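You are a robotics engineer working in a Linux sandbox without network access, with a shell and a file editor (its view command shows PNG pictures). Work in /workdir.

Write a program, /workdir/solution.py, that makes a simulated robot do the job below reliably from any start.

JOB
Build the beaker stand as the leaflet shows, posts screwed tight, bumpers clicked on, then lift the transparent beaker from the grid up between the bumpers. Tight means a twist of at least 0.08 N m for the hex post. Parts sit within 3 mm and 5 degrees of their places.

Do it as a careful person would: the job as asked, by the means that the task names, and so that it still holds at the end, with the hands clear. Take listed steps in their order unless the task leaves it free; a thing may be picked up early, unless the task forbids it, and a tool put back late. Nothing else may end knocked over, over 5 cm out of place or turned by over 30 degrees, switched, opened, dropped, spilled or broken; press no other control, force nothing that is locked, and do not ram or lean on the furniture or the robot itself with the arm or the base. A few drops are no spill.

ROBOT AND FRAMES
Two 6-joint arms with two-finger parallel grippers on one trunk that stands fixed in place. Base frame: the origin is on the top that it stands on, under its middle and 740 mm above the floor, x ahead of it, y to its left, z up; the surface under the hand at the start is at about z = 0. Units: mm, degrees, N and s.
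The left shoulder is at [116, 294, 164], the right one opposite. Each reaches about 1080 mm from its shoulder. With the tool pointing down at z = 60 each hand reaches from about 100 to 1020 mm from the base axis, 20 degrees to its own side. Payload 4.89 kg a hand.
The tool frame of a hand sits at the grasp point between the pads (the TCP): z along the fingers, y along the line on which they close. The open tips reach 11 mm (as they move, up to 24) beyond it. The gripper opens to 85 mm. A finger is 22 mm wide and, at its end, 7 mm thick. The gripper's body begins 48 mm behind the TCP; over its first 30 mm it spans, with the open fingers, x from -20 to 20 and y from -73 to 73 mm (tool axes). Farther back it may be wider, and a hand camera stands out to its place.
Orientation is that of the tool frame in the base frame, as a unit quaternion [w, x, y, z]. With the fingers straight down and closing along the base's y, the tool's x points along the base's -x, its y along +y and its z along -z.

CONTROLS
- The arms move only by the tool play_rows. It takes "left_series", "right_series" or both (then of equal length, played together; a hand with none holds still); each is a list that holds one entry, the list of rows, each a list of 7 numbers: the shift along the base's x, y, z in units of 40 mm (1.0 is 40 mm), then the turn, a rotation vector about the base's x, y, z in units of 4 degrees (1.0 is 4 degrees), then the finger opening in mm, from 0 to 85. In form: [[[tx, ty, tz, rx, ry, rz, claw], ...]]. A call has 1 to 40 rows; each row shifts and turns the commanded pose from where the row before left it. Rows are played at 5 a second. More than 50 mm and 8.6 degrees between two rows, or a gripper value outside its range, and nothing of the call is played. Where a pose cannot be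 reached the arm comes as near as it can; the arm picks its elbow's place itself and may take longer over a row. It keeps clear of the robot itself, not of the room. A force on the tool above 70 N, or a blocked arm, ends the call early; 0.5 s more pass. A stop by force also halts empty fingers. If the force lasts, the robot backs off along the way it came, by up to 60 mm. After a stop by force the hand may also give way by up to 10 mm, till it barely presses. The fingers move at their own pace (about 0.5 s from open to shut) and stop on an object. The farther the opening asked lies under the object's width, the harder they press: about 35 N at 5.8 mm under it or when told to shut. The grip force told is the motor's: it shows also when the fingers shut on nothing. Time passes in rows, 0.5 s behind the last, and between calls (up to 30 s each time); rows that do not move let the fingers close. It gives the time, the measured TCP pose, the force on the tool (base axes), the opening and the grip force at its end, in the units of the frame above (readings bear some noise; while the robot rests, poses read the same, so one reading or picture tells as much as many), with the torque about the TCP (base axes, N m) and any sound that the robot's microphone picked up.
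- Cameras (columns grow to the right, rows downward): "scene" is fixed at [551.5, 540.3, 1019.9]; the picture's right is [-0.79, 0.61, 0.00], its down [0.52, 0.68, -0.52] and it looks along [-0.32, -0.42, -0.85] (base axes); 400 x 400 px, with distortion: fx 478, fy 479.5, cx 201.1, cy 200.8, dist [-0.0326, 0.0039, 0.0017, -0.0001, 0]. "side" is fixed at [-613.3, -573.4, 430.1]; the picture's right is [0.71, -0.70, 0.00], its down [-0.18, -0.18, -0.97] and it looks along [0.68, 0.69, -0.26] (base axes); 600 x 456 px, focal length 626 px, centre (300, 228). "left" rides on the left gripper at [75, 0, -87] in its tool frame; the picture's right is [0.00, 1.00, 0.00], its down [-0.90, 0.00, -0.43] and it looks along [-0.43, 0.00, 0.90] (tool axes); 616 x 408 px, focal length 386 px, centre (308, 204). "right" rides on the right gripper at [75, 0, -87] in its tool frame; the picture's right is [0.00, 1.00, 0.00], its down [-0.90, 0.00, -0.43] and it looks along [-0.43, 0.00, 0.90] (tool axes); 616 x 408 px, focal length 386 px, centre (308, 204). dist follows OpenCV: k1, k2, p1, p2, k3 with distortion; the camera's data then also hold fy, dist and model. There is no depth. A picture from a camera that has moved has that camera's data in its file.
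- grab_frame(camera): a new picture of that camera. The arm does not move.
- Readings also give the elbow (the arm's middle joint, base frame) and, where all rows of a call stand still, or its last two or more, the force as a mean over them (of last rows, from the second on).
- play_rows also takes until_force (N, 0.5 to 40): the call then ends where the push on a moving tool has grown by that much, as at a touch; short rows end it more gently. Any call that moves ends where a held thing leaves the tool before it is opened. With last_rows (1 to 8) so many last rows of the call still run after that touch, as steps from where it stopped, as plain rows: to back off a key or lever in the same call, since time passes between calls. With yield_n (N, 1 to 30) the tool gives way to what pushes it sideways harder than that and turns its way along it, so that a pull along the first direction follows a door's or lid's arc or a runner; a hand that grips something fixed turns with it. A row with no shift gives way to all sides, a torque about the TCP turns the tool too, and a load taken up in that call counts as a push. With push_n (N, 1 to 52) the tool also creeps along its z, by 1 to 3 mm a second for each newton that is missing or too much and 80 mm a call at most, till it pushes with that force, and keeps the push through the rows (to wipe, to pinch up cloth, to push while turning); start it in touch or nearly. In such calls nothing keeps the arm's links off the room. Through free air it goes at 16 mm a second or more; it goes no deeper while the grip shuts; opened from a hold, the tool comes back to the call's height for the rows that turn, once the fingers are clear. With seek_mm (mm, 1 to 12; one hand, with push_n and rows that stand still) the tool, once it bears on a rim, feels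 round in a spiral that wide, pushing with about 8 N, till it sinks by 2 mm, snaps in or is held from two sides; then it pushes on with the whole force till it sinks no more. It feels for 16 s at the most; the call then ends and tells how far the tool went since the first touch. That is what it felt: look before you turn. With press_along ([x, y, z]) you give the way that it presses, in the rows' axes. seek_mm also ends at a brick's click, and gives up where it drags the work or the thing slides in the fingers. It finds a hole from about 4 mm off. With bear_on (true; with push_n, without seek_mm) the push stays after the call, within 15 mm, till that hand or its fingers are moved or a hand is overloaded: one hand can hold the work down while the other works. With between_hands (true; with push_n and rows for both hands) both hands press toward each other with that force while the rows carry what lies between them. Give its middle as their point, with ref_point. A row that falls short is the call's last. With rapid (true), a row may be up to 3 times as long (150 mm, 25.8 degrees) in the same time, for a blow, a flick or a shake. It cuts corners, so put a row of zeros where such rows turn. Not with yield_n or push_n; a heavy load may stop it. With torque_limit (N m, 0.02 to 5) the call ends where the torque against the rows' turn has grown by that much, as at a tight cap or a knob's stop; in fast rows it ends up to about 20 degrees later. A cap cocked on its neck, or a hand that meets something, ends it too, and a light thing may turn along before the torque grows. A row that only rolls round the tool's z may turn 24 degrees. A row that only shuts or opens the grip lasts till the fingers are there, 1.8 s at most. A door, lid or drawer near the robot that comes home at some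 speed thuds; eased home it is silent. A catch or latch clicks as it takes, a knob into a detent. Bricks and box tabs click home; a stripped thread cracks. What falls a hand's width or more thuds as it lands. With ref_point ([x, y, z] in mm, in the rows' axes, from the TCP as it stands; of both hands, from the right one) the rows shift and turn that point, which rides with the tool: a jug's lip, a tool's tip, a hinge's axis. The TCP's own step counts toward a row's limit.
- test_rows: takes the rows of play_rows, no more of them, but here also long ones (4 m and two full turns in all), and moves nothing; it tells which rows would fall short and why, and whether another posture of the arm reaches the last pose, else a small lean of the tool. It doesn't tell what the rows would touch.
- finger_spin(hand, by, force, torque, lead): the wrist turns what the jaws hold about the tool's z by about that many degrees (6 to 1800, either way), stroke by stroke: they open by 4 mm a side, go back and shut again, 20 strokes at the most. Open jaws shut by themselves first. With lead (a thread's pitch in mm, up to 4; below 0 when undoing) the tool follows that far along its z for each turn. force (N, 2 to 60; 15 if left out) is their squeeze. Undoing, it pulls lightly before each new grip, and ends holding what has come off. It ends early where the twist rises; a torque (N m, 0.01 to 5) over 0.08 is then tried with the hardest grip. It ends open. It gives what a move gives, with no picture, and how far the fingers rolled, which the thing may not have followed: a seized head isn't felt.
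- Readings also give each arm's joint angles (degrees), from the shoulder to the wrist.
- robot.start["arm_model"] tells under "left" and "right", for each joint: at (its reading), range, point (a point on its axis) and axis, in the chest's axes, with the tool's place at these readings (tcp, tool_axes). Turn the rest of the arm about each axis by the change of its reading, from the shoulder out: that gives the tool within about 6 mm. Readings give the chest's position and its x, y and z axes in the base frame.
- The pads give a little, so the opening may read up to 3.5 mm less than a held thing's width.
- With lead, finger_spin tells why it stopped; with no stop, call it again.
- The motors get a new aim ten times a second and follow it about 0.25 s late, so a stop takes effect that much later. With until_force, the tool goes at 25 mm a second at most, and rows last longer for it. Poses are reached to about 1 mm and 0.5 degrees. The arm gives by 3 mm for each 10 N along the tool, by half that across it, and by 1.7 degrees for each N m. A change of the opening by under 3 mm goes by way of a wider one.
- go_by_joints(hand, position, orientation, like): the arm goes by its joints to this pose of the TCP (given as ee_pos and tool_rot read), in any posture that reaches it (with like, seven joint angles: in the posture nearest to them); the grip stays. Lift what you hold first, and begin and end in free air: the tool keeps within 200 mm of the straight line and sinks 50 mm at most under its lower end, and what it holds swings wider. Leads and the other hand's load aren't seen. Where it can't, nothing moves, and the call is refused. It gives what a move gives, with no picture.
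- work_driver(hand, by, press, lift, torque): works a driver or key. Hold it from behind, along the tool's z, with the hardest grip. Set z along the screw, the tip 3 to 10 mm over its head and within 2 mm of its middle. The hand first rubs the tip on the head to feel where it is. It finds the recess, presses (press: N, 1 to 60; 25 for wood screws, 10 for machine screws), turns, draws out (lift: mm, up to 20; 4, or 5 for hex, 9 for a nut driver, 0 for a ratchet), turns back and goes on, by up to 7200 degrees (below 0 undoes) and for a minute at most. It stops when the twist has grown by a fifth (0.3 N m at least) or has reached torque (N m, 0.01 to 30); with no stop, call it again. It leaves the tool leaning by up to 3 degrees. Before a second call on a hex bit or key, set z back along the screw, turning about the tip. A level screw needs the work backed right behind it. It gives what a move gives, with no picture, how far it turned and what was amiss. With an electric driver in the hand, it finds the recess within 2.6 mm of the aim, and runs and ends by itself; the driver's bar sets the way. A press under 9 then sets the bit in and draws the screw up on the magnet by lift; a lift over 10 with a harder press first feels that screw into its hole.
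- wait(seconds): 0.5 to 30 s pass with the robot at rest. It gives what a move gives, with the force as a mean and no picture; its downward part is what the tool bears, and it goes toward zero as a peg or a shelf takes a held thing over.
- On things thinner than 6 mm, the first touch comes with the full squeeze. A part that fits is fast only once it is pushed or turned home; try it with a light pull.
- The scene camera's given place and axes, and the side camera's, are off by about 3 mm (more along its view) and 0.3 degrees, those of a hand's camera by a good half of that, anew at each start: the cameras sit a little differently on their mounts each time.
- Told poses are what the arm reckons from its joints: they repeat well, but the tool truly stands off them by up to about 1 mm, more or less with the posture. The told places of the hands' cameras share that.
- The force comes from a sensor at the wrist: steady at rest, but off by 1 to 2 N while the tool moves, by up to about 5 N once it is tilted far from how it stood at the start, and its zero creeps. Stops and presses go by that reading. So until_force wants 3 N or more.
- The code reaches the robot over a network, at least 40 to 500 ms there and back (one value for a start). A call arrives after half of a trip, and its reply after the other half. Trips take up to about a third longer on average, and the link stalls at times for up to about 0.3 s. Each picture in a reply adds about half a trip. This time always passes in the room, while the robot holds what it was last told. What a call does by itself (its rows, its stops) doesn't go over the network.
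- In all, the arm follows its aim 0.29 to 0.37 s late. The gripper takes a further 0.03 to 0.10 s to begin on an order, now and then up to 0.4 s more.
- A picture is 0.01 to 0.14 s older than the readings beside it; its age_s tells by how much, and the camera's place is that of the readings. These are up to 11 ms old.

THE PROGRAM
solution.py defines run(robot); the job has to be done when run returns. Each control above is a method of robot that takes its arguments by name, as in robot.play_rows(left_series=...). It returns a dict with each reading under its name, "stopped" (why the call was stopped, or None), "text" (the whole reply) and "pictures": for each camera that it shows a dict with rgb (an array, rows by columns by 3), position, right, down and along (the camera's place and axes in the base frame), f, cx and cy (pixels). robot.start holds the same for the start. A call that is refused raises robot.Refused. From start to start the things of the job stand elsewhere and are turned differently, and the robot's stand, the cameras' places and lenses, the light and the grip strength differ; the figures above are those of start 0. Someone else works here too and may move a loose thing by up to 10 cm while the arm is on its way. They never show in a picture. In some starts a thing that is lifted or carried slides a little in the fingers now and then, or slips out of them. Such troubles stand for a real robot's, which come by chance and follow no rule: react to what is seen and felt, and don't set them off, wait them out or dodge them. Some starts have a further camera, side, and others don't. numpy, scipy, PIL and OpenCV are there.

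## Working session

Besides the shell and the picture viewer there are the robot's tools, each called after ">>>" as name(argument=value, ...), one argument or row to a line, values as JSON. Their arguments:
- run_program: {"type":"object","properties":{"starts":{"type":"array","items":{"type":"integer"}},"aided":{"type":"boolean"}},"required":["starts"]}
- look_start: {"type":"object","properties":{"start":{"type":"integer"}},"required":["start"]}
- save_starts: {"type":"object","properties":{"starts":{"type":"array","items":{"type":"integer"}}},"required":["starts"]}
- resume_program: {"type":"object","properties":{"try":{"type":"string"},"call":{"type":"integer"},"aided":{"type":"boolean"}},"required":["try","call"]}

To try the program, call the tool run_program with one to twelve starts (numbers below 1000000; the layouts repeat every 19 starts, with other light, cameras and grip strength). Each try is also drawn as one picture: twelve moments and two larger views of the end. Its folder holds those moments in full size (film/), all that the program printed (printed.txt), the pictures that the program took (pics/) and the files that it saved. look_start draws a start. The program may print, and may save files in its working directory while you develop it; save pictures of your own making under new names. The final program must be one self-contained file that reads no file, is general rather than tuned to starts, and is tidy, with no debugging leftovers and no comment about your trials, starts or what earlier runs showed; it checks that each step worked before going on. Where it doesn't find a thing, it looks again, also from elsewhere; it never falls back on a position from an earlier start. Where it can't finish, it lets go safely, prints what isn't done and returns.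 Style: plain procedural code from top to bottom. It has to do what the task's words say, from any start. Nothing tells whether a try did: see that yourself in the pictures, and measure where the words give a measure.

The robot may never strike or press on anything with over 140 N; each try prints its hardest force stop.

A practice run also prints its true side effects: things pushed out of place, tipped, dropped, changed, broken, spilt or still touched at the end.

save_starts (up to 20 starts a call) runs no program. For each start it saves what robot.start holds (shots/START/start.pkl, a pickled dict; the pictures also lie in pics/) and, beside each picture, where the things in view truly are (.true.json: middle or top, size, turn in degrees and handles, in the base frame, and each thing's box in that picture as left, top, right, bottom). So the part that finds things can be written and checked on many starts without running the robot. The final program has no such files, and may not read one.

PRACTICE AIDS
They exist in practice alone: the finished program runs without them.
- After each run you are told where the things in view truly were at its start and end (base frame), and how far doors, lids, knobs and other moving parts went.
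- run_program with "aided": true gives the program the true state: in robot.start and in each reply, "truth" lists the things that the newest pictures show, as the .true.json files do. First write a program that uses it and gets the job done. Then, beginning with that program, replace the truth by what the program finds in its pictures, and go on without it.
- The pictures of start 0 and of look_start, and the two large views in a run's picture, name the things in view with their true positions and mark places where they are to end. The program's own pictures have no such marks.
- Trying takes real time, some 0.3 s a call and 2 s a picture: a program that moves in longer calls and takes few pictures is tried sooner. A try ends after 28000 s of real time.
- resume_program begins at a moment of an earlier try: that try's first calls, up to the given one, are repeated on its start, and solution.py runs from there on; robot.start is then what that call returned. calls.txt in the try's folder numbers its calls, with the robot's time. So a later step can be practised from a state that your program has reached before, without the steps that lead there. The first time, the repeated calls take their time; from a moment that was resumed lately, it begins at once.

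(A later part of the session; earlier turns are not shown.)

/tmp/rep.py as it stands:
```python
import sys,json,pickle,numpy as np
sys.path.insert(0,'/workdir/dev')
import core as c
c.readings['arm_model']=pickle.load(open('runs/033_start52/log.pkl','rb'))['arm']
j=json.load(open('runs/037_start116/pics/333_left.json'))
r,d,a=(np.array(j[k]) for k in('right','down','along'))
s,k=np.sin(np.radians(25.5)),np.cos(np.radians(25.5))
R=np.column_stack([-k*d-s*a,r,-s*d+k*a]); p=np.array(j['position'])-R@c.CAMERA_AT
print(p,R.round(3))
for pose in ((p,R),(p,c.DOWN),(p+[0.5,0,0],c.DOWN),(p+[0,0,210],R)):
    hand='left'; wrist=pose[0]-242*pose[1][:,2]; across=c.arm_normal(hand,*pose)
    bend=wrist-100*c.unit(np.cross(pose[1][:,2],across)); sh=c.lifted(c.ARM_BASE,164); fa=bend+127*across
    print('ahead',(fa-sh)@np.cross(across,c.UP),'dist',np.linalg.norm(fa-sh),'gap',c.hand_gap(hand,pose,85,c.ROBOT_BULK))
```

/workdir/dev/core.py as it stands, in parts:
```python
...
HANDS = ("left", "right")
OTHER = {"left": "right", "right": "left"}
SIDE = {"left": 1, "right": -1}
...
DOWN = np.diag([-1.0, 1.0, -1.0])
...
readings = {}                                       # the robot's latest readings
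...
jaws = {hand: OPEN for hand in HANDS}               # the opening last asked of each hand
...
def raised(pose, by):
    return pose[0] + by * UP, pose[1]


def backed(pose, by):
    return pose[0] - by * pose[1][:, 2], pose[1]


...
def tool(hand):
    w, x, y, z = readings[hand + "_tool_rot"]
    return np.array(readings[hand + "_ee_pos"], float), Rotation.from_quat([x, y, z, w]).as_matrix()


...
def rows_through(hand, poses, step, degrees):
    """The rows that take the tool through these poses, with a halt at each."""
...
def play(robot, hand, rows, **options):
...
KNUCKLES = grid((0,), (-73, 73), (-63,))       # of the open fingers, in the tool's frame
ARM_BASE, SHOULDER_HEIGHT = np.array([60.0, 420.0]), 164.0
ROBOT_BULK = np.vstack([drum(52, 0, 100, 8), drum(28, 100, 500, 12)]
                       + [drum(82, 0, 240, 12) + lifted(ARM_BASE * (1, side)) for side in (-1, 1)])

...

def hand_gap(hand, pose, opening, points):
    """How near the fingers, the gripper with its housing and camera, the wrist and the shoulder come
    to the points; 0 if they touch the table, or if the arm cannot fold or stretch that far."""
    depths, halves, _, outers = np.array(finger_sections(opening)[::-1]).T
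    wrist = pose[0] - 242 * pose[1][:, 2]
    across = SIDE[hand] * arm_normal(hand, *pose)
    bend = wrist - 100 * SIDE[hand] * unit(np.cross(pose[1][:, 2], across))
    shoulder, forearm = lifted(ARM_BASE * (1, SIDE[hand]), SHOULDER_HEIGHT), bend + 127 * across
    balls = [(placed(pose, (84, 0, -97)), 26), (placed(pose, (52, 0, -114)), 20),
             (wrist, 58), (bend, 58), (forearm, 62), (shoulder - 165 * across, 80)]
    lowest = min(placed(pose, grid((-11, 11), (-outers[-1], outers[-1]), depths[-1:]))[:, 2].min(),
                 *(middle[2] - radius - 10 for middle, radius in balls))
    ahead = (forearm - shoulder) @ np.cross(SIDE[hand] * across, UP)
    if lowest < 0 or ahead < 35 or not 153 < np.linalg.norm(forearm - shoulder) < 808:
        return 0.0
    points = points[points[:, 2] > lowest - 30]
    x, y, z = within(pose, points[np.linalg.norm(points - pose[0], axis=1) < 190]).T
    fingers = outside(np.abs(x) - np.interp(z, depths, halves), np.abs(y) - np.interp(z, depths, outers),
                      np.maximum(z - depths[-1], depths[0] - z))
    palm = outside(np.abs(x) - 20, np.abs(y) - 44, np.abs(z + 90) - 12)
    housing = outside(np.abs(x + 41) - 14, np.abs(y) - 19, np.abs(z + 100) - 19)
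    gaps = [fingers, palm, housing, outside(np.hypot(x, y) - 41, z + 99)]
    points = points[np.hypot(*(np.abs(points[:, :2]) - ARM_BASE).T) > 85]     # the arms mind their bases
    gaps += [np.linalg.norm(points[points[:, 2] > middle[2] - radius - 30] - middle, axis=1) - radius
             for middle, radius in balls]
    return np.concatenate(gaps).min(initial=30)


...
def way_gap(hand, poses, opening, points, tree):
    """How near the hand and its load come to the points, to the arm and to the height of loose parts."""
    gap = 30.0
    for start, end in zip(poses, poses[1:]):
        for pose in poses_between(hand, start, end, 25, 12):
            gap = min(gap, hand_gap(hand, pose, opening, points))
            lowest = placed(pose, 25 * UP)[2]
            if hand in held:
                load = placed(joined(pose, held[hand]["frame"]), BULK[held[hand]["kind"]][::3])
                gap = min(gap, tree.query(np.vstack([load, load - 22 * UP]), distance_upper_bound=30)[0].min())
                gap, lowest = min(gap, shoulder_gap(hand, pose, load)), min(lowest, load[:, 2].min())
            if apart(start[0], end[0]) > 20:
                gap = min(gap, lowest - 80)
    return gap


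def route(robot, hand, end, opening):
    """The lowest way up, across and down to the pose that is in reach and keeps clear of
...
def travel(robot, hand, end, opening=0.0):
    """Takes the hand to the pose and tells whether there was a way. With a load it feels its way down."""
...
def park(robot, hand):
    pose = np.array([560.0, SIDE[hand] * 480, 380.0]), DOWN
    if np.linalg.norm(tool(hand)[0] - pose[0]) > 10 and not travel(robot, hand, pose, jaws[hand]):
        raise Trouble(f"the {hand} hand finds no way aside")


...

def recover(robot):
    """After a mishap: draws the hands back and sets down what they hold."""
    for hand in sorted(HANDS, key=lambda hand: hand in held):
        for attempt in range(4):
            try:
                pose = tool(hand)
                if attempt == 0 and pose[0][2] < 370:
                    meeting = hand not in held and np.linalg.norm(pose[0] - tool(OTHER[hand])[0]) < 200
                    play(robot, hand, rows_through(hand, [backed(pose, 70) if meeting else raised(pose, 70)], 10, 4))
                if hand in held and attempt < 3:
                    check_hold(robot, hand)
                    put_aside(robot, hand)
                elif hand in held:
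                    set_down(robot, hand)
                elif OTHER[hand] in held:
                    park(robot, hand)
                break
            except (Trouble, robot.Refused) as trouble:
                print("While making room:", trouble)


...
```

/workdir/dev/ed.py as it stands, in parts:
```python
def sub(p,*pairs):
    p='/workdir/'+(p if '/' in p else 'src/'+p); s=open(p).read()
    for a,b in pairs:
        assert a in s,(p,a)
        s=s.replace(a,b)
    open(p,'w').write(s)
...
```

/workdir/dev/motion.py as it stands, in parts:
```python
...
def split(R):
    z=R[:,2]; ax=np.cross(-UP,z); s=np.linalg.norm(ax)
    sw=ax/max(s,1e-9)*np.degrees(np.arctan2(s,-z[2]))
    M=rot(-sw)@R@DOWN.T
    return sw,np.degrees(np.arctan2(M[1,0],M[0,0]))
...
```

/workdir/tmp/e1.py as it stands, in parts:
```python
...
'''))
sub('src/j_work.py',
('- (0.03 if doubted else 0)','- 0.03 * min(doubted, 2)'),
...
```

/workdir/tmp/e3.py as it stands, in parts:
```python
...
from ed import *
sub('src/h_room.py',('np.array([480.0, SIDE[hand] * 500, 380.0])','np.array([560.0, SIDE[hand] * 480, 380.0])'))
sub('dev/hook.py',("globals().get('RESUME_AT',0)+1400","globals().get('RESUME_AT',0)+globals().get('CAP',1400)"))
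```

```bash
cd /workdir; python3 - <<'E'
import sys; sys.path.insert(0,'dev')
from ed import sub
sub('src/h_room.py',
('''def hand_gap(hand, pose, opening, points):
    """How near the fingers, the gripper with its housing and camera, the wrist and the shoulder come
    to the points; 0 if they touch the table, or if the arm cannot fold or stretch that far."""''',
'''def hand_gap(hand, pose, opening, points, slack=0.0):
    """How near the fingers, the gripper with its housing and camera, the wrist and the shoulder come to
    the points; 0 if they touch the table, or if the arm cannot fold or stretch that far, within the slack."""'''),
('''    if lowest < 0 or ahead < 35 or not 153 < np.linalg.norm(forearm - shoulder) < 808:''',
 '''    if lowest < 0 or ahead < 35 - slack or not 153 - slack < np.linalg.norm(forearm - shoulder) < 808 + slack:'''),
('''            gap = min(gap, hand_gap(hand, pose, opening, points))
            lowest = placed''','''            gap = min(gap, hand_gap(hand, pose, opening, points, slack=4))      # poses are not met exactly
            lowest = placed'''),
('''    pose = np.array([560.0, SIDE[hand] * 480, 380.0]), DOWN
    if np.linalg.norm(tool(hand)[0] - pose[0]) > 10 and not travel(robot, hand, pose, jaws[hand]):''',
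'''    if np.linalg.norm(tool(hand)[0] - PARKED[hand]) > 10 and not travel(robot, hand, (PARKED[hand], DOWN), jaws[hand]):'''),
('''ARM_BASE, SHOULDER_HEIGHT = np.array([60.0, 420.0]), 164.0
''','''ARM_BASE, SHOULDER_HEIGHT = np.array([60.0, 420.0]), 164.0
PARKED = {hand: np.array([560.0, SIDE[hand] * 480, 380.0]) for hand in HANDS}
'''))
sub('src/j_work.py',
('''def recover(robot):
''','''def drawn_back(hand):
    """The pose a step away from the other hand, else up or, once the hand is high, toward its parking place."""
    pose = tool(hand)
    if pose[0][2] > 370:
        return pose[0] + np.clip(PARKED[hand] - pose[0], -30, 30), pose[1]
    meeting = hand not in held and np.linalg.norm(pose[0] - tool(OTHER[hand])[0]) < 200
    return backed(pose, 70) if meeting else raised(pose, 70)


def recover(robot):
'''),
('''                pose = tool(hand)
                if attempt == 0 and pose[0][2] < 370:
                    meeting = hand not in held and np.linalg.norm(pose[0] - tool(OTHER[hand])[0]) < 200
                    play(robot, hand, rows_through(hand, [backed(pose, 70) if meeting else raised(pose, 70)], 10, 4))
''','''                if attempt == 0:
                    play(robot, hand, rows_through(hand, [drawn_back(hand)], 10, 4))
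'''))
E
./build.sh && awk 'length>120' dev/core.py; diff dev/final_v1.py dev/core.py; cat >> /tmp/rep.py <<'E'
from scipy.spatial.transform import Rotation
class Rb:
    def test_rows(s,**k): return {'text':'every row is in reach'}
q=Rotation.from_matrix(R).as_quat()
c.readings.update(left_ee_pos=p,left_tool_rot=[q[3],*q[:3]],left_opening=85,right_ee_pos=[560,-480,380.2],right_tool_rot=[0,0,1,0])
print([w[0].round() for w in c.route(Rb(),'left',(c.PARKED['left'],c.DOWN),85)])
for h in c.HANDS: print(np.round(c.rows_through(h,[c.drawn_back(h)],10,4),3).tolist()[:2])
c.readings['left_ee_pos']=p+[0,0,210]; print(c.drawn_back('left')[0])
E
python3 /tmp/rep.py; grep -n -A22 "^def calibrate" dev/core.py
```

```text
927a928
> PARKED = {hand: np.array([560.0, SIDE[hand] * 480, 380.0]) for hand in HANDS}
956,958c957,959
< def hand_gap(hand, pose, opening, points):
<     """How near the fingers, the gripper with its housing and camera, the wrist and the shoulder come
<     to the points; 0 if they touch the table, or if the arm cannot fold or stretch that far."""
---
> def hand_gap(hand, pose, opening, points, slack=0.0):
>     """How near the fingers, the gripper with its housing and camera, the wrist and the shoulder come to
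>     the points; 0 if they touch the table, or if the arm cannot fold or stretch that far, within the slack."""
969c970
<     if lowest < 0 or ahead < 35 or not 153 < np.linalg.norm(forearm - shoulder) < 808:
---
>     if lowest < 0 or ahead < 35 - slack or not 153 - slack < np.linalg.norm(forearm - shoulder) < 808 + slack:
995c996
<             gap = min(gap, hand_gap(hand, pose, opening, points))
---
>             gap = min(gap, hand_gap(hand, pose, opening, points, slack=4))      # poses are not met exactly
1041,1042c1042
<     pose = np.array([560.0, SIDE[hand] * 480, 380.0]), DOWN
<     if np.linalg.norm(tool(hand)[0] - pose[0]) > 10 and not travel(robot, hand, pose, jaws[hand]):
---
>     if np.linalg.norm(tool(hand)[0] - PARKED[hand]) > 10 and not travel(robot, hand, (PARKED[hand], DOWN), jaws[hand]):
1702a1703,1711
> def drawn_back(hand):
>     """The pose a step away from the other hand, else up or, once the hand is high, toward its parking place."""
>     pose = tool(hand)
>     if pose[0][2] > 370:
>         return pose[0] + np.clip(PARKED[hand] - pose[0], -30, 30), pose[1]
>     meeting = hand not in held and np.linalg.norm(pose[0] - tool(OTHER[hand])[0]) < 200
>     return backed(pose, 70) if meeting else raised(pose, 70)
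> 
> 
1708,1711c1717,1718
<                 pose = tool(hand)
<                 if attempt == 0 and pose[0][2] < 370:
<                     meeting = hand not in held and np.linalg.norm(pose[0] - tool(OTHER[hand])[0]) < 200
<                     play(robot, hand, rows_through(hand, [backed(pose, 70) if meeting else raised(pose, 70)], 10, 4))
---
>                 if attempt == 0:
>                     play(robot, hand, rows_through(hand, [drawn_back(hand)], 10, 4))
[240.96156824 374.76602905 182.0980535 ] [[-1.    -0.     0.005]
 [-0.     1.    -0.002]
 [-0.005 -0.002 -1.   ]]
ahead 34.78569572742901 dist 262.03076124001217 gap 0.0
ahead 36.61698762292689 dist 262.6629041487992 gap 30.0
ahead 37.27859583853899 dist 262.75595357859515 gap 30.0
ahead 34.78569572742901 dist 470.99783388049224 gap 0.0
[array([241., 375., 380.]), array([560., 480., 380.]), array([560., 480., 380.])]
[[0.0, 0.0, 0.25, 0.0, 0.0, 0.0, 85.0], [0.0, 0.0, 0.25, 0.0, 0.0, 0.0, 85.0]]
[[0.0, 0.0, -0.005, 0.0, 0.0, 0.0, 85.0], [0.0, 0.0, 0.0, 0.0, 0.0, 0.0, 85.0]]
[270.96156824 404.76602905 380.        ]
409:def calibrate(hand, views, frame):
410-    """Fits the hand camera's mounting error and the stand's frame to views of the base plate."""
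411-    seen = [(view, *matched_holes(view, frame, PLATE_NODES, 200)) for view in views]
412-    seen = [item for item in seen if len(item[1]) >= 30]
413-    if len(seen) < 3:
414-        raise Trouble("the base plate does not show well enough")
415-
416-    def plate(x):
417-        return frame[0] + x[6:9], yawed(x[9]) @ frame[1]
418-
419-    def misfit(x):
420-        errors = [(project(mounted(view, x[:6]), placed(plate(x), points)) - pixels).ravel()
421-                  / np.sqrt(len(points)) / 0.6 for view, points, pixels in seen]
422-        return np.concatenate(errors + [x[:3] / 2, x[3:6] / 0.2, [(plate(x)[0][2] - PLATE_TOP) / 0.7]])
423-
424-    x = least_squares(misfit, np.zeros(10)).x
425-    mount[hand], stand[hand] = x[:6], plate(x)
426-
427-
428-# ---------------------------------------------------------------- outlines
429-
430-def tip_reach(opening):
431-    """How far the finger tips reach beyond the TCP."""
```

```bash
cd /workdir; cp dev/core.py solution.py; cp dev/core.py dev/final_v2.py; python3 -c "import solution" && echo ok; python3 -c "print([(s,s%19) for s in (116,2054,3021,4125,5232,6333,7440)])"
```

```text
ok
[(116, 2), (2054, 2), (3021, 0), (4125, 2), (5232, 7), (6333, 6), (7440, 11)]
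```

>>> run_program(
  starts=[116,2054,3021,4125,5232,6333,7440],
)

```text
start 116: the program ran to its end; ended at 1472 s after 675 calls; force stops 0; side effects: none; picture: runs/038_start116/film.png
truly, at the start (base frame, mm): brass spacer middle [121.0, 52.0, 35.0], turned 115.0 degrees; brass spacer middle [113.0, 93.0, 35.0], turned 34.0 degrees; brass spacer middle [140.0, -83.0, 35.0], turned -152.0 degrees; brass spacer middle [430.0, 23.0, 35.0], turned 0.0 degrees; plain deck middle [285.0, 377.0, 23.0], turned 114.0 degrees; pinned deck middle [392.0, -356.0, 20.0], turned -170.0 degrees; small transparent beaker middle [306.0, -175.0, 72.0], turned 34.0 degrees; hex post middle [236.0, 145.0, 44.0], turned -90.0 degrees; hex post middle [310.0, 182.0, 44.0], turned -88.0 degrees; hex post middle [346.0, 145.0, 44.0], turned -90.0 degrees; hex post middle [391.0, 131.0, 44.0], turned -77.0 degrees; guide bumper middle [167.0, 49.0, 11.0], turned -95.0 degrees; guide bumper middle [296.0, 93.0, 11.0], turned -89.0 degrees; guide bumper middle [190.0, -87.0, 11.0], turned 74.0 degrees; guide bumper middle [131.0, -173.0, 11.0], turned 5.0 degrees; leaflet middle [590.0, -25.0, 133.0], turned -91.0 degrees
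truly, at the end (base frame, mm): brass spacer middle [267.0, -51.0, 110.0], turned 160.0 degrees; brass spacer middle [268.0, 51.0, 110.0], turned -41.0 degrees; brass spacer middle [369.0, 51.0, 110.0], turned -78.0 degrees; brass spacer middle [369.0, -51.0, 110.0], turned -135.0 degrees; plain deck middle [318.0, 0.0, 82.0], turned 90.0 degrees; pinned deck middle [319.0, 0.0, 145.0], turned -90.0 degrees; small transparent beaker middle [305.0, -13.0, 180.0], turned 46.0 degrees; hex post middle [267.0, -51.0, 51.0], turned -90.0 degrees; hex post middle [267.0, 51.0, 51.0], turned -150.0 degrees; hex post middle [369.0, -51.0, 51.0], turned -91.0 degrees; hex post middle [369.0, 51.0, 51.0], turned -90.0 degrees; guide bumper middle [319.0, 42.0, 151.0], turned -80.0 degrees; guide bumper middle [276.0, 0.0, 151.0], turned -14.0 degrees; guide bumper middle [361.0, 0.0, 151.0], turned 29.0 degrees; guide bumper middle [319.0, -43.0, 151.0], turned 5.0 degrees; parts bin middle [598.0, 460.0, 63.0], turned -86.0 degrees
The stand is built and the beaker stands on it.

start 2054: the program ran to its end; ended at 1661 s after 678 calls; force stops 0; side effects: none; picture: runs/038_start2054/film.png
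truly, at the start (base frame, mm): brass spacer middle [121.0, 52.0, 35.0], turned 115.0 degrees; brass spacer middle [113.0, 93.0, 35.0], turned 34.0 degrees; brass spacer middle [140.0, -83.0, 35.0], turned -152.0 degrees; brass spacer middle [430.0, 23.0, 35.0], turned 0.0 degrees; plain deck middle [285.0, 377.0, 23.0], turned 114.0 degrees; pinned deck middle [392.0, -356.0, 20.0], turned -170.0 degrees; small transparent beaker middle [306.0, -175.0, 72.0], turned 34.0 degrees; hex post middle [236.0, 145.0, 44.0], turned -90.0 degrees; hex post middle [310.0, 182.0, 44.0], turned -88.0 degrees; hex post middle [346.0, 145.0, 44.0], turned -90.0 degrees; hex post middle [391.0, 131.0, 44.0], turned -77.0 degrees; guide bumper middle [167.0, 49.0, 11.0], turned -95.0 degrees; guide bumper middle [296.0, 93.0, 11.0], turned -89.0 degrees; guide bumper middle [190.0, -87.0, 11.0], turned 74.0 degrees; guide bumper middle [131.0, -173.0, 11.0], turned 5.0 degrees; tape measure middle [638.0, -420.0, 33.0], turned -65.0 degrees
truly, at the end (base frame, mm): brass spacer middle [268.0, -51.0, 110.0], turned 160.0 degrees; brass spacer middle [267.0, 50.0, 110.0], turned 139.0 degrees; brass spacer middle [369.0, 50.0, 110.0], turned 103.0 degrees; brass spacer middle [369.0, -51.0, 110.0], turned -135.0 degrees; plain deck middle [318.0, 0.0, 82.0], turned 90.0 degrees; pinned deck middle [318.0, 0.0, 145.0], turned -90.0 degrees; small transparent beaker middle [304.0, -14.0, 180.0], turned 46.0 degrees; hex post middle [267.0, -51.0, 51.0], turned -90.0 degrees; hex post middle [267.0, 51.0, 51.0], turned -150.0 degrees; hex post middle [369.0, -51.0, 51.0], turned -90.0 degrees; hex post middle [369.0, 51.0, 51.0], turned -91.0 degrees; guide bumper middle [318.0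, 43.0, 151.0], turned -96.0 degrees; guide bumper middle [276.0, 0.0, 151.0], turned -14.0 degrees; guide bumper middle [361.0, 0.0, 151.0], turned 29.0 degrees; guide bumper middle [319.0, -42.0, 151.0], turned 5.0 degrees; parts bin middle [598.0, 460.0, 63.0], turned -86.0 degrees
The stand is built and the beaker stands on it.

start 3021: the program ran to its end; ended at 1435 s after 668 calls; force stops 0; side effects: none; picture: runs/038_start3021/film.png
truly, at the start (base frame, mm): brass spacer middle [337.0, 233.0, 41.0], turned -5.0 degrees; brass spacer middle [157.0, 58.0, 35.0], turned -178.0 degrees; brass spacer middle [381.0, 83.0, 35.0], turned -76.0 degrees; brass spacer middle [62.0, 190.0, 35.0], turned -82.0 degrees; plain deck middle [261.0, 432.0, 22.0], turned -170.0 degrees; pinned deck middle [274.0, -330.0, 22.0], turned -129.0 degrees; small transparent beaker middle [253.0, -123.0, 72.0], turned 35.0 degrees; hex post middle [186.0, 195.0, 44.0], turned -90.0 degrees; hex post middle [241.0, 195.0, 44.0], turned -90.0 degrees; hex post middle [279.0, 187.0, 44.0], turned 70.0 degrees; hex post middle [351.0, 195.0, 44.0], turned -90.0 degrees; guide bumper middle [108.0, 135.0, 11.0], turned -40.0 degrees; guide bumper middle [161.0, 104.0, 11.0], turned -154.0 degrees; guide bumper middle [119.0, 25.0, 11.0], turned -117.0 degrees; guide bumper middle [119.0, -77.0, 11.0], turned 86.0 degrees; parts bin middle [548.0, 510.0, 63.0], turned -86.0 degrees
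truly, at the end (base frame, mm): brass spacer middle [217.0, -1.0, 110.0], turned -35.0 degrees; brass spacer middle [319.0, -1.0, 110.0], turned 47.0 degrees; brass spacer middle [319.0, 101.0, 110.0], turned -121.0 degrees; brass spacer middle [218.0, 101.0, 110.0], turned -157.0 degrees; plain deck middle [267.0, 50.0, 82.0], turned 90.0 degrees; pinned deck middle [269.0, 50.0, 145.0], turned -90.0 degrees; small transparent beaker middle [254.0, 38.0, 180.0], turned 46.0 degrees; hex post middle [319.0, 101.0, 51.0], turned -30.0 degrees; hex post middle [217.0, -1.0, 51.0], turned -150.0 degrees; hex post middle [319.0, -1.0, 51.0], turned 30.0 degrees; hex post middle [217.0, 101.0, 51.0], turned -90.0 degrees; guide bumper middle [268.0, 93.0, 151.0], turned -25.0 degrees; guide bumper middle [226.0, 50.0, 151.0], turned -109.0 degrees; guide bumper middle [311.0, 50.0, 151.0], turned 168.0 degrees; guide bumper middle [269.0, 8.0, 151.0], turned 71.0 degrees; parts bin middle [548.0, 510.0, 63.0], turned -86.0 degrees
The stand is built and the beaker stands on it.

start 4125: the program ran to its end; ended at 1560 s after 675 calls; force stops 0; side effects: none; picture: runs/038_start4125/film.png
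truly, at the start (base frame, mm): brass spacer middle [121.0, 52.0, 35.0], turned 115.0 degrees; brass spacer middle [113.0, 93.0, 35.0], turned 34.0 degrees; brass spacer middle [140.0, -83.0, 35.0], turned -152.0 degrees; brass spacer middle [430.0, 23.0, 35.0], turned 0.0 degrees; plain deck middle [285.0, 377.0, 23.0], turned 114.0 degrees; pinned deck middle [392.0, -356.0, 20.0], turned -170.0 degrees; small transparent beaker middle [306.0, -175.0, 72.0], turned 34.0 degrees; hex post middle [235.0, 145.0, 44.0], turned -90.0 degrees; hex post middle [310.0, 182.0, 44.0], turned -88.0 degrees; hex post middle [345.0, 145.0, 44.0], turned -90.0 degrees; hex post middle [391.0, 131.0, 44.0], turned -77.0 degrees; guide bumper middle [167.0, 49.0, 11.0], turned -95.0 degrees; guide bumper middle [296.0, 93.0, 11.0], turned -89.0 degrees; guide bumper middle [190.0, -87.0, 11.0], turned 74.0 degrees; guide bumper middle [131.0, -173.0, 11.0], turned 5.0 degrees; leaflet middle [590.0, -24.0, 133.0], turned -91.0 degrees
truly, at the end (base frame, mm): brass spacer middle [267.0, -51.0, 110.0], turned 160.0 degrees; brass spacer middle [267.0, 51.0, 110.0], turned -41.0 degrees; brass spacer middle [368.0, 51.0, 110.0], turned -77.0 degrees; brass spacer middle [369.0, -51.0, 110.0], turned 46.0 degrees; plain deck middle [318.0, 0.0, 82.0], turned 90.0 degrees; pinned deck middle [319.0, 0.0, 145.0], turned -90.0 degrees; small transparent beaker middle [305.0, -13.0, 180.0], turned 46.0 degrees; hex post middle [267.0, -51.0, 51.0], turned -89.0 degrees; hex post middle [267.0, 51.0, 51.0], turned -149.0 degrees; hex post middle [369.0, -51.0, 51.0], turned -90.0 degrees; hex post middle [369.0, 51.0, 51.0], turned -90.0 degrees; guide bumper middle [319.0, 43.0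, 151.0], turned -78.0 degrees; guide bumper middle [276.0, 0.0, 151.0], turned -14.0 degrees; guide bumper middle [361.0, 0.0, 151.0], turned 30.0 degrees; guide bumper middle [319.0, -42.0, 151.0], turned 6.0 degrees; parts bin middle [598.0, 460.0, 63.0], turned -86.0 degrees
The stand is built and the beaker stands on it.

start 5232: the program ran to its end; ended at 1394 s after 643 calls; force stops 0; side effects: none; picture: runs/038_start5232/film.png
truly, at the start (base frame, mm): brass spacer middle [517.0, 286.0, 35.0], turned -70.0 degrees; brass spacer middle [275.0, -36.0, 35.0], turned 144.0 degrees; brass spacer middle [57.0, 85.0, 35.0], turned -102.0 degrees; brass spacer middle [497.0, 35.0, 35.0], turned 10.0 degrees; plain deck middle [385.0, 405.0, 20.0], turned 78.0 degrees; pinned deck middle [334.0, -385.0, 21.0], turned 169.0 degrees; small transparent beaker middle [353.0, -173.0, 72.0], turned 35.0 degrees; hex post middle [285.0, 145.0, 44.0], turned -90.0 degrees; hex post middle [339.0, 173.0, 44.0], turned -38.0 degrees; hex post middle [409.0, 176.0, 44.0], turned -119.0 degrees; hex post middle [450.0, 145.0, 44.0], turned -90.0 degrees; guide bumper middle [239.0, 62.0, 11.0], turned -71.0 degrees; guide bumper middle [236.0, 21.0, 11.0], turned -114.0 degrees; guide bumper middle [210.0, -95.0, 11.0], turned -109.0 degrees; guide bumper middle [196.0, -145.0, 11.0], turned -67.0 degrees; parts bin middle [648.0, 460.0, 63.0], turned -86.0 degrees
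truly, at the end (base frame, mm): brass spacer middle [317.0, -50.0, 110.0], turned -116.0 degrees; brass spacer middle [419.0, -51.0, 110.0], turned -171.0 degrees; brass spacer middle [317.0, 51.0, 110.0], turned 48.0 degrees; brass spacer middle [419.0, 51.0, 110.0], turned -20.0 degrees; plain deck middle [368.0, 1.0, 82.0], turned -90.0 degrees; pinned deck middle [368.0, 1.0, 145.0], turned -90.0 degrees; small transparent beaker middle [355.0, -12.0, 180.0], turned 45.0 degrees; hex post middle [317.0, 51.0, 51.0], turned -150.0 degrees; hex post middle [317.0, -51.0, 51.0], turned -31.0 degrees; hex post middle [419.0, 51.0, 51.0], turned -90.0 degrees; hex post middle [419.0, -51.0, 51.0], turned -150.0 degrees; guide bumper middle [368.0, 43.0, 151.0], turned -56.0 degrees; guide bumper middle [410.0, 0.0, 151.0], turned -160.0 degrees; guide bumper middle [368.0, -42.0, 151.0], turned -124.0 degrees; guide bumper middle [325.0, 1.0, 151.0], turned -97.0 degrees; parts bin middle [648.0, 460.0, 63.0], turned -86.0 degrees
The stand is built and the beaker stands on it.

start 6333: the program ran to its end; ended at 1495 s after 666 calls; force stops 0; side effects: none; picture: runs/038_start6333/film.png
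truly, at the start (base frame, mm): brass spacer middle [461.0, 32.0, 35.0], turned 145.0 degrees; brass spacer middle [481.0, -104.0, 35.0], turned 6.0 degrees; brass spacer middle [447.0, 207.0, 9.0], turned 2.0 degrees; brass spacer middle [301.0, 56.0, 35.0], turned -8.0 degrees; plain deck middle [242.0, 275.0, 18.0], turned 118.0 degrees; pinned deck middle [417.0, -450.0, 20.0], turned -38.0 degrees; small transparent beaker middle [353.0, -223.0, 72.0], turned 35.0 degrees; hex post middle [285.0, 95.0, 44.0], turned -90.0 degrees; hex post middle [340.0, 95.0, 44.0], turned -90.0 degrees; hex post middle [395.0, 95.0, 44.0], turned -90.0 degrees; hex post middle [450.0, 95.0, 44.0], turned -90.0 degrees; guide bumper middle [224.0, -8.0, 11.0], turned 92.0 degrees; guide bumper middle [242.0, -57.0, 11.0], turned -104.0 degrees; guide bumper middle [224.0, -171.0, 11.0], turned 100.0 degrees; guide bumper middle [233.0, -119.0, 11.0], turned -139.0 degrees; parts bin middle [648.0, 410.0, 63.0], turned -86.0 degrees
truly, at the end (base frame, mm): brass spacer middle [419.0, -101.0, 110.0], turned 85.0 degrees; brass spacer middle [418.0, 1.0, 110.0], turned -38.0 degrees; brass spacer middle [317.0, 1.0, 110.0], turned 96.0 degrees; brass spacer middle [317.0, -101.0, 110.0], turned 37.0 degrees; plain deck middle [369.0, -51.0, 82.0], turned 90.0 degrees; pinned deck middle [368.0, -50.0, 145.0], turned 90.0 degrees; small transparent beaker middle [356.0, -63.0, 180.0], turned 45.0 degrees; hex post middle [419.0, 1.0, 51.0], turned -29.0 degrees; hex post middle [317.0, -101.0, 51.0], turned -150.0 degrees; hex post middle [419.0, -101.0, 51.0], turned -150.0 degrees; hex post middle [317.0, 1.0, 51.0], turned -90.0 degrees; guide bumper middle [368.0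, -7.0, 151.0], turned 92.0 degrees; guide bumper middle [410.0, -50.0, 151.0], turned -134.0 degrees; guide bumper middle [325.0, -50.0, 151.0], turned 85.0 degrees; guide bumper middle [368.0, -92.0, 151.0], turned -154.0 degrees; parts bin middle [648.0, 410.0, 63.0], turned -86.0 degrees
The stand is built and the beaker stands on it.

start 7440: the program ran to its end; ended at 1523 s after 752 calls; force stops 0; side effects: none; picture: runs/038_start7440/film.png
truly, at the start (base frame, mm): brass spacer middle [494.0, -13.0, 35.0], turned -84.0 degrees; brass spacer middle [539.0, 68.0, 35.0], turned -77.0 degrees; brass spacer middle [106.0, 201.0, 35.0], turned 1.0 degrees; brass spacer middle [479.0, 50.0, 35.0], turned -131.0 degrees; plain deck middle [404.0, 338.0, 25.0], turned -64.0 degrees; pinned deck middle [435.0, -371.0, 20.0], turned -107.0 degrees; small transparent beaker middle [353.0, -173.0, 72.0], turned 35.0 degrees; hex post middle [286.0, 145.0, 44.0], turned -90.0 degrees; hex post middle [341.0, 145.0, 44.0], turned -90.0 degrees; hex post middle [396.0, 145.0, 44.0], turned -90.0 degrees; hex post middle [451.0, 145.0, 44.0], turned -90.0 degrees; guide bumper middle [190.0, 26.0, 11.0], turned -79.0 degrees; guide bumper middle [238.0, 26.0, 11.0], turned -115.0 degrees; guide bumper middle [211.0, -84.0, 11.0], turned 94.0 degrees; guide bumper middle [254.0, -187.0, 11.0], turned -81.0 degrees; parts bin middle [648.0, 460.0, 63.0], turned -86.0 degrees
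truly, at the end (base frame, mm): brass spacer middle [419.0, 50.0, 110.0], turned -114.0 degrees; brass spacer middle [317.0, -50.0, 110.0], turned -92.0 degrees; brass spacer middle [419.0, -51.0, 110.0], turned -176.0 degrees; plain deck middle [368.0, 0.0, 82.0], turned -90.0 degrees; pinned deck middle [369.0, 0.0, 145.0], turned -90.0 degrees; small transparent beaker middle [356.0, -12.0, 180.0], turned 45.0 degrees; hex post middle [317.0, 51.0, 51.0], turned -90.0 degrees; hex post middle [419.0, -51.0, 51.0], turned -150.0 degrees; hex post middle [419.0, 51.0, 51.0], turned -150.0 degrees; hex post middle [317.0, -51.0, 51.0], turned -150.0 degrees; guide bumper middle [369.0, -43.0, 151.0], turned -65.0 degrees; guide bumper middle [411.0, 0.0, 151.0], turned -100.0 degrees; guide bumper middle [369.0, 42.0, 151.0], turned 95.0 degrees; guide bumper middle [326.0, 0.0, 151.0], turned -79.0 degrees; parts bin middle [648.0, 460.0, 63.0], turned -86.0 degrees; tape measure middle [688.0, -420.0, 33.0], turned -65.0 degrees
Trying again: the hex post has slid in the fingers
Trying again: the spacer has slid in the fingers
Trying again: the pinned deck slipped out of the fingers
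The stand is built and the beaker stands on it.
```

```bash
cd /workdir; python3 - <<'E'
import glob,cv2,numpy as np
fs=sorted(glob.glob('runs/038_start7440/pics/*.png'),key=lambda f:int(f.split('/')[-1].split('_')[0]))[-2:]
cv2.imwrite('/tmp/last7440.png',np.hstack([cv2.imread(f) for f in fs]))
print([(s,s%19) for s in (81226,92513,103958,215892,327026,438271)])
E
```

```text
[(81226, 1), (92513, 2), (103958, 9), (215892, 14), (327026, 17), (438271, 17)]
```

View /tmp/last7440.png

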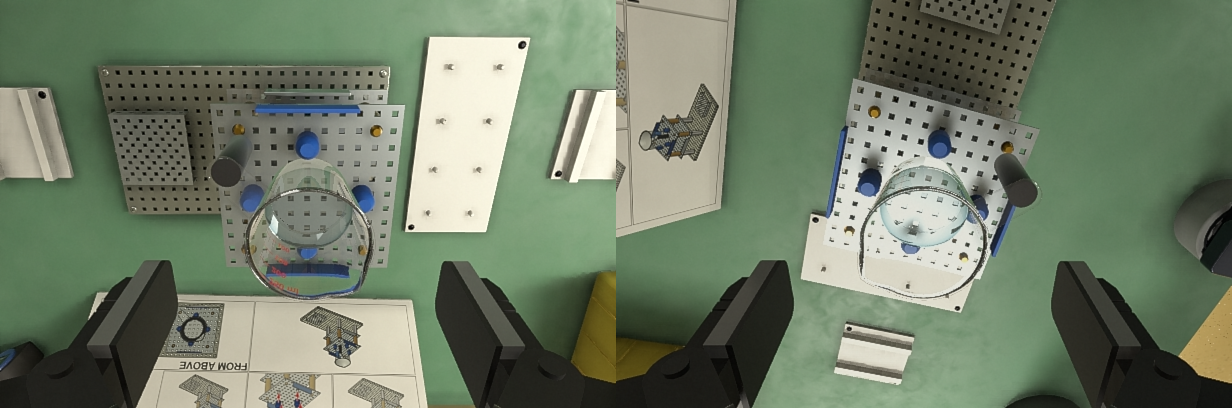

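>>> run_program(
  starts=[81226,92514,103958,215892,327026,438272],
)

```text
start 81226: the program ran to its end; ended at 1813 s after 855 calls; force stops 0; side effects: none; picture: runs/039_start81226/film.png
truly, at the start (base frame, mm): brass spacer middle [517.0, 90.0, 35.0], turned 50.0 degrees; brass spacer middle [148.0, -14.0, 35.0], turned -139.0 degrees; brass spacer middle [468.0, -22.0, 35.0], turned -93.0 degrees; brass spacer middle [475.0, 289.0, 35.0], turned -51.0 degrees; plain deck middle [266.0, 229.0, 20.0], turned 121.0 degrees; pinned deck middle [374.0, -462.0, 24.0], turned -148.0 degrees; small transparent beaker middle [353.0, -273.0, 72.0], turned 35.0 degrees; hex post middle [286.0, 45.0, 44.0], turned -90.0 degrees; hex post middle [341.0, 45.0, 44.0], turned -90.0 degrees; hex post middle [342.0, -16.0, 22.0], turned 3.0 degrees; hex post middle [451.0, 45.0, 44.0], turned -90.0 degrees; guide bumper middle [203.0, -77.0, 11.0], turned -98.0 degrees; guide bumper middle [261.0, -20.0, 11.0], turned -90.0 degrees; guide bumper middle [257.0, -193.0, 11.0], turned 165.0 degrees; guide bumper middle [206.0, -123.0, 11.0], turned -66.0 degrees; leaflet middle [665.0, -129.0, 133.0], turned -86.0 degrees
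truly, at the end (base frame, mm): brass spacer middle [317.0, -151.0, 110.0], turned 35.0 degrees; brass spacer middle [419.0, -50.0, 110.0], turned -124.0 degrees; brass spacer middle [419.0, -151.0, 110.0], turned -152.0 degrees; brass spacer middle [317.0, -50.0, 110.0], turned 124.0 degrees; plain deck middle [369.0, -101.0, 82.0], turned 90.0 degrees; pinned deck middle [369.0, -100.0, 145.0], turned -90.0 degrees; small transparent beaker middle [356.0, -113.0, 180.0], turned 45.0 degrees; hex post middle [419.0, -151.0, 51.0], turned -89.0 degrees; hex post middle [317.0, -49.0, 51.0], turned -91.0 degrees; hex post middle [317.0, -151.0, 51.0], turned -88.0 degrees; hex post middle [419.0, -49.0, 51.0], turned -30.0 degrees; guide bumper middle [326.0, -100.0, 151.0], turned -131.0 degrees; guide bumper middle [411.0, -100.0, 151.0], turned -120.0 degrees; guide bumper middle [369.0, -57.0, 151.0], turned 165.0 degrees; guide bumper middle [369.0, -142.0, 151.0], turned -93.0 degrees; parts bin middle [648.0, 360.0, 63.0], turned -86.0 degrees
Trying again: the hex post slipped out of the fingers
Trying again: the hex post has slid in the fingers
Trying again: the spacer has slid in the fingers
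The stand is built and the beaker stands on it.

start 92514: the program ran to its end; ended at 1459 s after 679 calls; force stops 0; side effects: none; picture: runs/039_start92514/film.png
truly, at the start (base frame, mm): brass spacer middle [499.0, 215.0, 35.0], turned -9.0 degrees; brass spacer middle [423.0, -37.0, 35.0], turned -122.0 degrees; brass spacer middle [428.0, -87.0, 35.0], turned -129.0 degrees; brass spacer middle [437.0, 319.0, 35.0], turned -103.0 degrees; plain deck middle [271.0, 282.0, 25.0], turned 146.0 degrees; pinned deck middle [345.0, -436.0, 20.0], turned -90.0 degrees; small transparent beaker middle [303.0, -223.0, 72.0], turned 35.0 degrees; hex post middle [235.0, 95.0, 44.0], turned -90.0 degrees; hex post middle [296.0, 82.0, 44.0], turned -103.0 degrees; hex post middle [345.0, 95.0, 44.0], turned -90.0 degrees; hex post middle [385.0, 96.0, 44.0], turned -82.0 degrees; guide bumper middle [226.0, 21.0, 11.0], turned -14.0 degrees; guide bumper middle [164.0, -72.0, 11.0], turned 85.0 degrees; guide bumper middle [141.0, -113.0, 11.0], turned -53.0 degrees; guide bumper middle [197.0, -158.0, 11.0], turned 52.0 degrees; leaflet middle [618.0, -81.0, 133.0], turned -88.0 degrees
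truly, at the end (base frame, mm): brass spacer middle [267.0, -101.0, 110.0], turned -38.0 degrees; brass spacer middle [369.0, -101.0, 110.0], turned -121.0 degrees; brass spacer middle [369.0, 1.0, 110.0], turned -174.0 degrees; brass spacer middle [267.0, 1.0, 110.0], turned -42.0 degrees; plain deck middle [317.0, -51.0, 82.0], turned 90.0 degrees; pinned deck middle [319.0, -50.0, 145.0], turned 90.0 degrees; small transparent beaker middle [305.0, -63.0, 180.0], turned 46.0 degrees; hex post middle [369.0, 1.0, 51.0], turned -90.0 degrees; hex post middle [369.0, -101.0, 51.0], turned -89.0 degrees; hex post middle [267.0, -101.0, 51.0], turned -150.0 degrees; hex post middle [267.0, 1.0, 51.0], turned -90.0 degrees; guide bumper middle [318.0, -92.0, 151.0], turned -59.0 degrees; guide bumper middle [361.0, -50.0, 151.0], turned 40.0 degrees; guide bumper middle [276.0, -50.0, 151.0], turned -83.0 degrees; guide bumper middle [319.0, -7.0, 151.0], turned 98.0 degrees; parts bin middle [598.0, 410.0, 63.0], turned -86.0 degrees
The stand is built and the beaker stands on it.

start 103958: the program ran to its end; ended at 1746 s after 700 calls; force stops 0; side effects: none; picture: runs/039_start103958/film.png
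truly, at the start (base frame, mm): brass spacer middle [454.0, 185.0, 35.0], turned 140.0 degrees; brass spacer middle [58.0, -67.0, 35.0], turned -78.0 degrees; brass spacer middle [404.0, -26.0, 35.0], turned 103.0 degrees; brass spacer middle [411.0, 96.0, 35.0], turned 172.0 degrees; plain deck middle [199.0, 212.0, 24.0], turned -17.0 degrees; pinned deck middle [343.0, -453.0, 20.0], turned 89.0 degrees; small transparent beaker middle [253.0, -273.0, 72.0], turned 35.0 degrees; hex post middle [185.0, 45.0, 44.0], turned -90.0 degrees; hex post middle [235.0, 75.0, 44.0], turned 107.0 degrees; hex post middle [295.0, 45.0, 44.0], turned -90.0 degrees; hex post middle [366.0, 90.0, 44.0], turned 48.0 degrees; guide bumper middle [160.0, -43.0, 11.0], turned -99.0 degrees; guide bumper middle [135.0, -110.0, 11.0], turned 171.0 degrees; guide bumper middle [154.0, -185.0, 11.0], turned -102.0 degrees; guide bumper middle [99.0, -220.0, 11.0], turned -90.0 degrees; parts bin middle [548.0, 360.0, 63.0], turned -86.0 degrees
truly, at the end (base frame, mm): brass spacer middle [217.0, -49.0, 110.0], turned 20.0 degrees; brass spacer middle [319.0, -49.0, 110.0], turned -47.0 degrees; brass spacer middle [319.0, -151.0, 110.0], turned 178.0 degrees; brass spacer middle [217.0, -151.0, 110.0], turned 157.0 degrees; plain deck middle [268.0, -101.0, 82.0], turned -90.0 degrees; pinned deck middle [268.0, -100.0, 145.0], turned -90.0 degrees; small transparent beaker middle [256.0, -112.0, 180.0], turned 45.0 degrees; hex post middle [217.0, -151.0, 51.0], turned -89.0 degrees; hex post middle [319.0, -49.0, 51.0], turned 150.0 degrees; hex post middle [319.0, -151.0, 51.0], turned -90.0 degrees; hex post middle [217.0, -49.0, 51.0], turned -30.0 degrees; guide bumper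 middle [311.0, -100.0, 151.0], turned -84.0 degrees; guide bumper middle [268.0, -57.0, 151.0], turned 171.0 degrees; guide bumper middle [268.0, -142.0, 151.0], turned -72.0 degrees; guide bumper middle [226.0, -100.0, 151.0], turned -157.0 degrees; tape measure middle [588.0, -520.0, 33.0], turned -65.0 degrees
Trying again: the fingers did not shut on the bumper
The stand is built and the beaker stands on it.

start 215892: the program ran to its end; ended at 1431 s after 641 calls; force stops 0; side effects: none; picture: runs/039_start215892/film.png
truly, at the start (base frame, mm): brass spacer middle [363.0, 186.0, 41.0], turned -168.0 degrees; brass spacer middle [224.0, 231.0, 35.0], turned -118.0 degrees; brass spacer middle [460.0, 43.0, 35.0], turned 127.0 degrees; brass spacer middle [522.0, 67.0, 35.0], turned 139.0 degrees; plain deck middle [251.0, 344.0, 18.0], turned -80.0 degrees; pinned deck middle [342.0, -367.0, 23.0], turned 4.0 degrees; small transparent beaker middle [353.0, -173.0, 72.0], turned 35.0 degrees; hex post middle [286.0, 145.0, 44.0], turned -90.0 degrees; hex post middle [341.0, 145.0, 44.0], turned -90.0 degrees; hex post middle [396.0, 145.0, 44.0], turned -90.0 degrees; hex post middle [451.0, 145.0, 44.0], turned -90.0 degrees; guide bumper middle [262.0, 15.0, 11.0], turned -73.0 degrees; guide bumper middle [187.0, -43.0, 11.0], turned -56.0 degrees; guide bumper middle [206.0, -125.0, 11.0], turned 93.0 degrees; guide bumper middle [197.0, -83.0, 11.0], turned -109.0 degrees; leaflet middle [676.0, 59.0, 133.0], turned -87.0 degrees
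truly, at the end (base frame, mm): brass spacer middle [317.0, -51.0, 110.0], turned 162.0 degrees; brass spacer middle [318.0, 51.0, 110.0], turned -58.0 degrees; brass spacer middle [419.0, -51.0, 110.0], turned 172.0 degrees; brass spacer middle [418.0, 51.0, 110.0], turned 123.0 degrees; plain deck middle [368.0, 0.0, 82.0], turned -90.0 degrees; pinned deck middle [368.0, 0.0, 145.0], turned 90.0 degrees; small transparent beaker middle [355.0, -13.0, 180.0], turned 45.0 degrees; hex post middle [317.0, 51.0, 51.0], turned -150.0 degrees; hex post middle [419.0, -51.0, 51.0], turned -149.0 degrees; hex post middle [317.0, -51.0, 51.0], turned -29.0 degrees; hex post middle [419.0, 51.0, 51.0], turned -90.0 degrees; guide bumper middle [411.0, 0.0, 151.0], turned -102.0 degrees; guide bumper middle [368.0, 43.0, 151.0], turned -86.0 degrees; guide bumper middle [326.0, 0.0, 151.0], turned 71.0 degrees; guide bumper middle [368.0, -42.0, 151.0], turned -154.0 degrees; parts bin middle [648.0, 460.0, 63.0], turned -86.0 degrees
The stand is built and the beaker stands on it.

start 327026: the program ran to its end; ended at 1452 s after 640 calls; force stops 0; side effects: none; picture: runs/039_start327026/film.png
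truly, at the start (base frame, mm): brass spacer middle [323.0, 181.0, 41.0], turned 163.0 degrees; brass spacer middle [478.0, -27.0, 35.0], turned 161.0 degrees; brass spacer middle [193.0, 249.0, 35.0], turned 113.0 degrees; brass spacer middle [152.0, 28.0, 35.0], turned -146.0 degrees; plain deck middle [390.0, 405.0, 20.0], turned -139.0 degrees; pinned deck middle [353.0, -403.0, 19.0], turned -9.0 degrees; small transparent beaker middle [356.0, -171.0, 72.0], turned 37.0 degrees; hex post middle [286.0, 145.0, 44.0], turned -90.0 degrees; hex post middle [341.0, 145.0, 44.0], turned -90.0 degrees; hex post middle [396.0, 145.0, 44.0], turned -90.0 degrees; hex post middle [451.0, 145.0, 44.0], turned -90.0 degrees; guide bumper middle [255.0, 60.0, 11.0], turned -18.0 degrees; guide bumper middle [238.0, -26.0, 11.0], turned -78.0 degrees; guide bumper middle [239.0, -175.0, 11.0], turned 13.0 degrees; guide bumper middle [246.0, -74.0, 11.0], turned -84.0 degrees; leaflet middle [664.0, -37.0, 133.0], turned -87.0 degrees
truly, at the end (base frame, mm): brass spacer middle [419.0, 51.0, 110.0], turned 133.0 degrees; brass spacer middle [419.0, -51.0, 110.0], turned 26.0 degrees; brass spacer middle [318.0, 51.0, 110.0], turned -8.0 degrees; brass spacer middle [317.0, -51.0, 110.0], turned -131.0 degrees; plain deck middle [368.0, -1.0, 82.0], turned 90.0 degrees; pinned deck middle [368.0, 0.0, 145.0], turned 90.0 degrees; small transparent beaker middle [355.0, -13.0, 180.0], turned 45.0 degrees; hex post middle [317.0, 51.0, 51.0], turned 151.0 degrees; hex post middle [419.0, 51.0, 51.0], turned -88.0 degrees; hex post middle [419.0, -51.0, 51.0], turned -150.0 degrees; hex post middle [317.0, -51.0, 51.0], turned -149.0 degrees; guide bumper middle [411.0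, 0.0, 151.0], turned -33.0 degrees; guide bumper middle [368.0, 43.0, 151.0], turned -47.0 degrees; guide bumper middle [326.0, 0.0, 151.0], turned -2.0 degrees; guide bumper middle [368.0, -42.0, 151.0], turned -128.0 degrees; parts bin middle [648.0, 460.0, 63.0], turned -86.0 degrees
The stand is built and the beaker stands on it.

start 438272: the program ran to its end; ended at 1507 s after 709 calls; force stops 0; side effects: none; picture: runs/039_start438272/film.png
truly, at the start (base frame, mm): brass spacer middle [190.0, 107.0, 35.0], turned 94.0 degrees; brass spacer middle [154.0, 104.0, 35.0], turned 0.0 degrees; brass spacer middle [82.0, -88.0, 35.0], turned -85.0 degrees; brass spacer middle [160.0, -33.0, 35.0], turned 55.0 degrees; plain deck middle [410.0, 284.0, 25.0], turned -104.0 degrees; pinned deck middle [399.0, -404.0, 25.0], turned -70.0 degrees; small transparent beaker middle [359.0, -226.0, 72.0], turned 37.0 degrees; hex post middle [286.0, 95.0, 44.0], turned -90.0 degrees; hex post middle [341.0, 95.0, 44.0], turned -90.0 degrees; hex post middle [396.0, 95.0, 44.0], turned -90.0 degrees; hex post middle [529.0, 29.0, 10.0], turned 79.0 degrees; guide bumper middle [186.0, -143.0, 11.0], turned 1.0 degrees; guide bumper middle [273.0, 2.0, 11.0], turned -93.0 degrees; guide bumper middle [257.0, -122.0, 11.0], turned -81.0 degrees; guide bumper middle [217.0, -207.0, 11.0], turned 34.0 degrees; leaflet middle [641.0, 72.0, 133.0], turned -92.0 degrees
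truly, at the end (base frame, mm): brass spacer middle [418.0, 1.0, 110.0], turned 50.0 degrees; brass spacer middle [317.0, -101.0, 110.0], turned 0.0 degrees; brass spacer middle [317.0, 1.0, 110.0], turned -130.0 degrees; brass spacer middle [418.0, -101.0, 110.0], turned 40.0 degrees; plain deck middle [367.0, -51.0, 82.0], turned 90.0 degrees; pinned deck middle [368.0, -50.0, 145.0], turned 90.0 degrees; small transparent beaker middle [355.0, -63.0, 180.0], turned 45.0 degrees; hex post middle [317.0, -101.0, 51.0], turned -90.0 degrees; hex post middle [419.0, -101.0, 51.0], turned -149.0 degrees; hex post middle [419.0, 1.0, 51.0], turned -150.0 degrees; hex post middle [317.0, 1.0, 51.0], turned 29.0 degrees; guide bumper middle [368.0, -92.0, 151.0], turned -14.0 degrees; guide bumper middle [368.0, -7.0, 151.0], turned -153.0 degrees; guide bumper middle [411.0, -49.0, 151.0], turned -66.0 degrees; guide bumper middle [326.0, -50.0, 151.0], turned 20.0 degrees; parts bin middle [648.0, 410.0, 63.0], turned -86.0 degrees
The stand is built and the beaker stands on it.
```

```bash
cd /workdir; cmp solution.py runs/039_start81226/solution.py && cmp solution.py runs/038_start116/solution.py && echo "same file as tested"; grep -h "Trying\|Stopped\|While" runs/03[89]_*/printed.txt | sort | uniq -c
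```

```text
same file as tested
      1 Trying again: the fingers did not shut on the bumper
      2 Trying again: the hex post has slid in the fingers
      1 Trying again: the hex post slipped out of the fingers
      1 Trying again: the pinned deck slipped out of the fingers
      2 Trying again: the spacer has slid in the fingers
```

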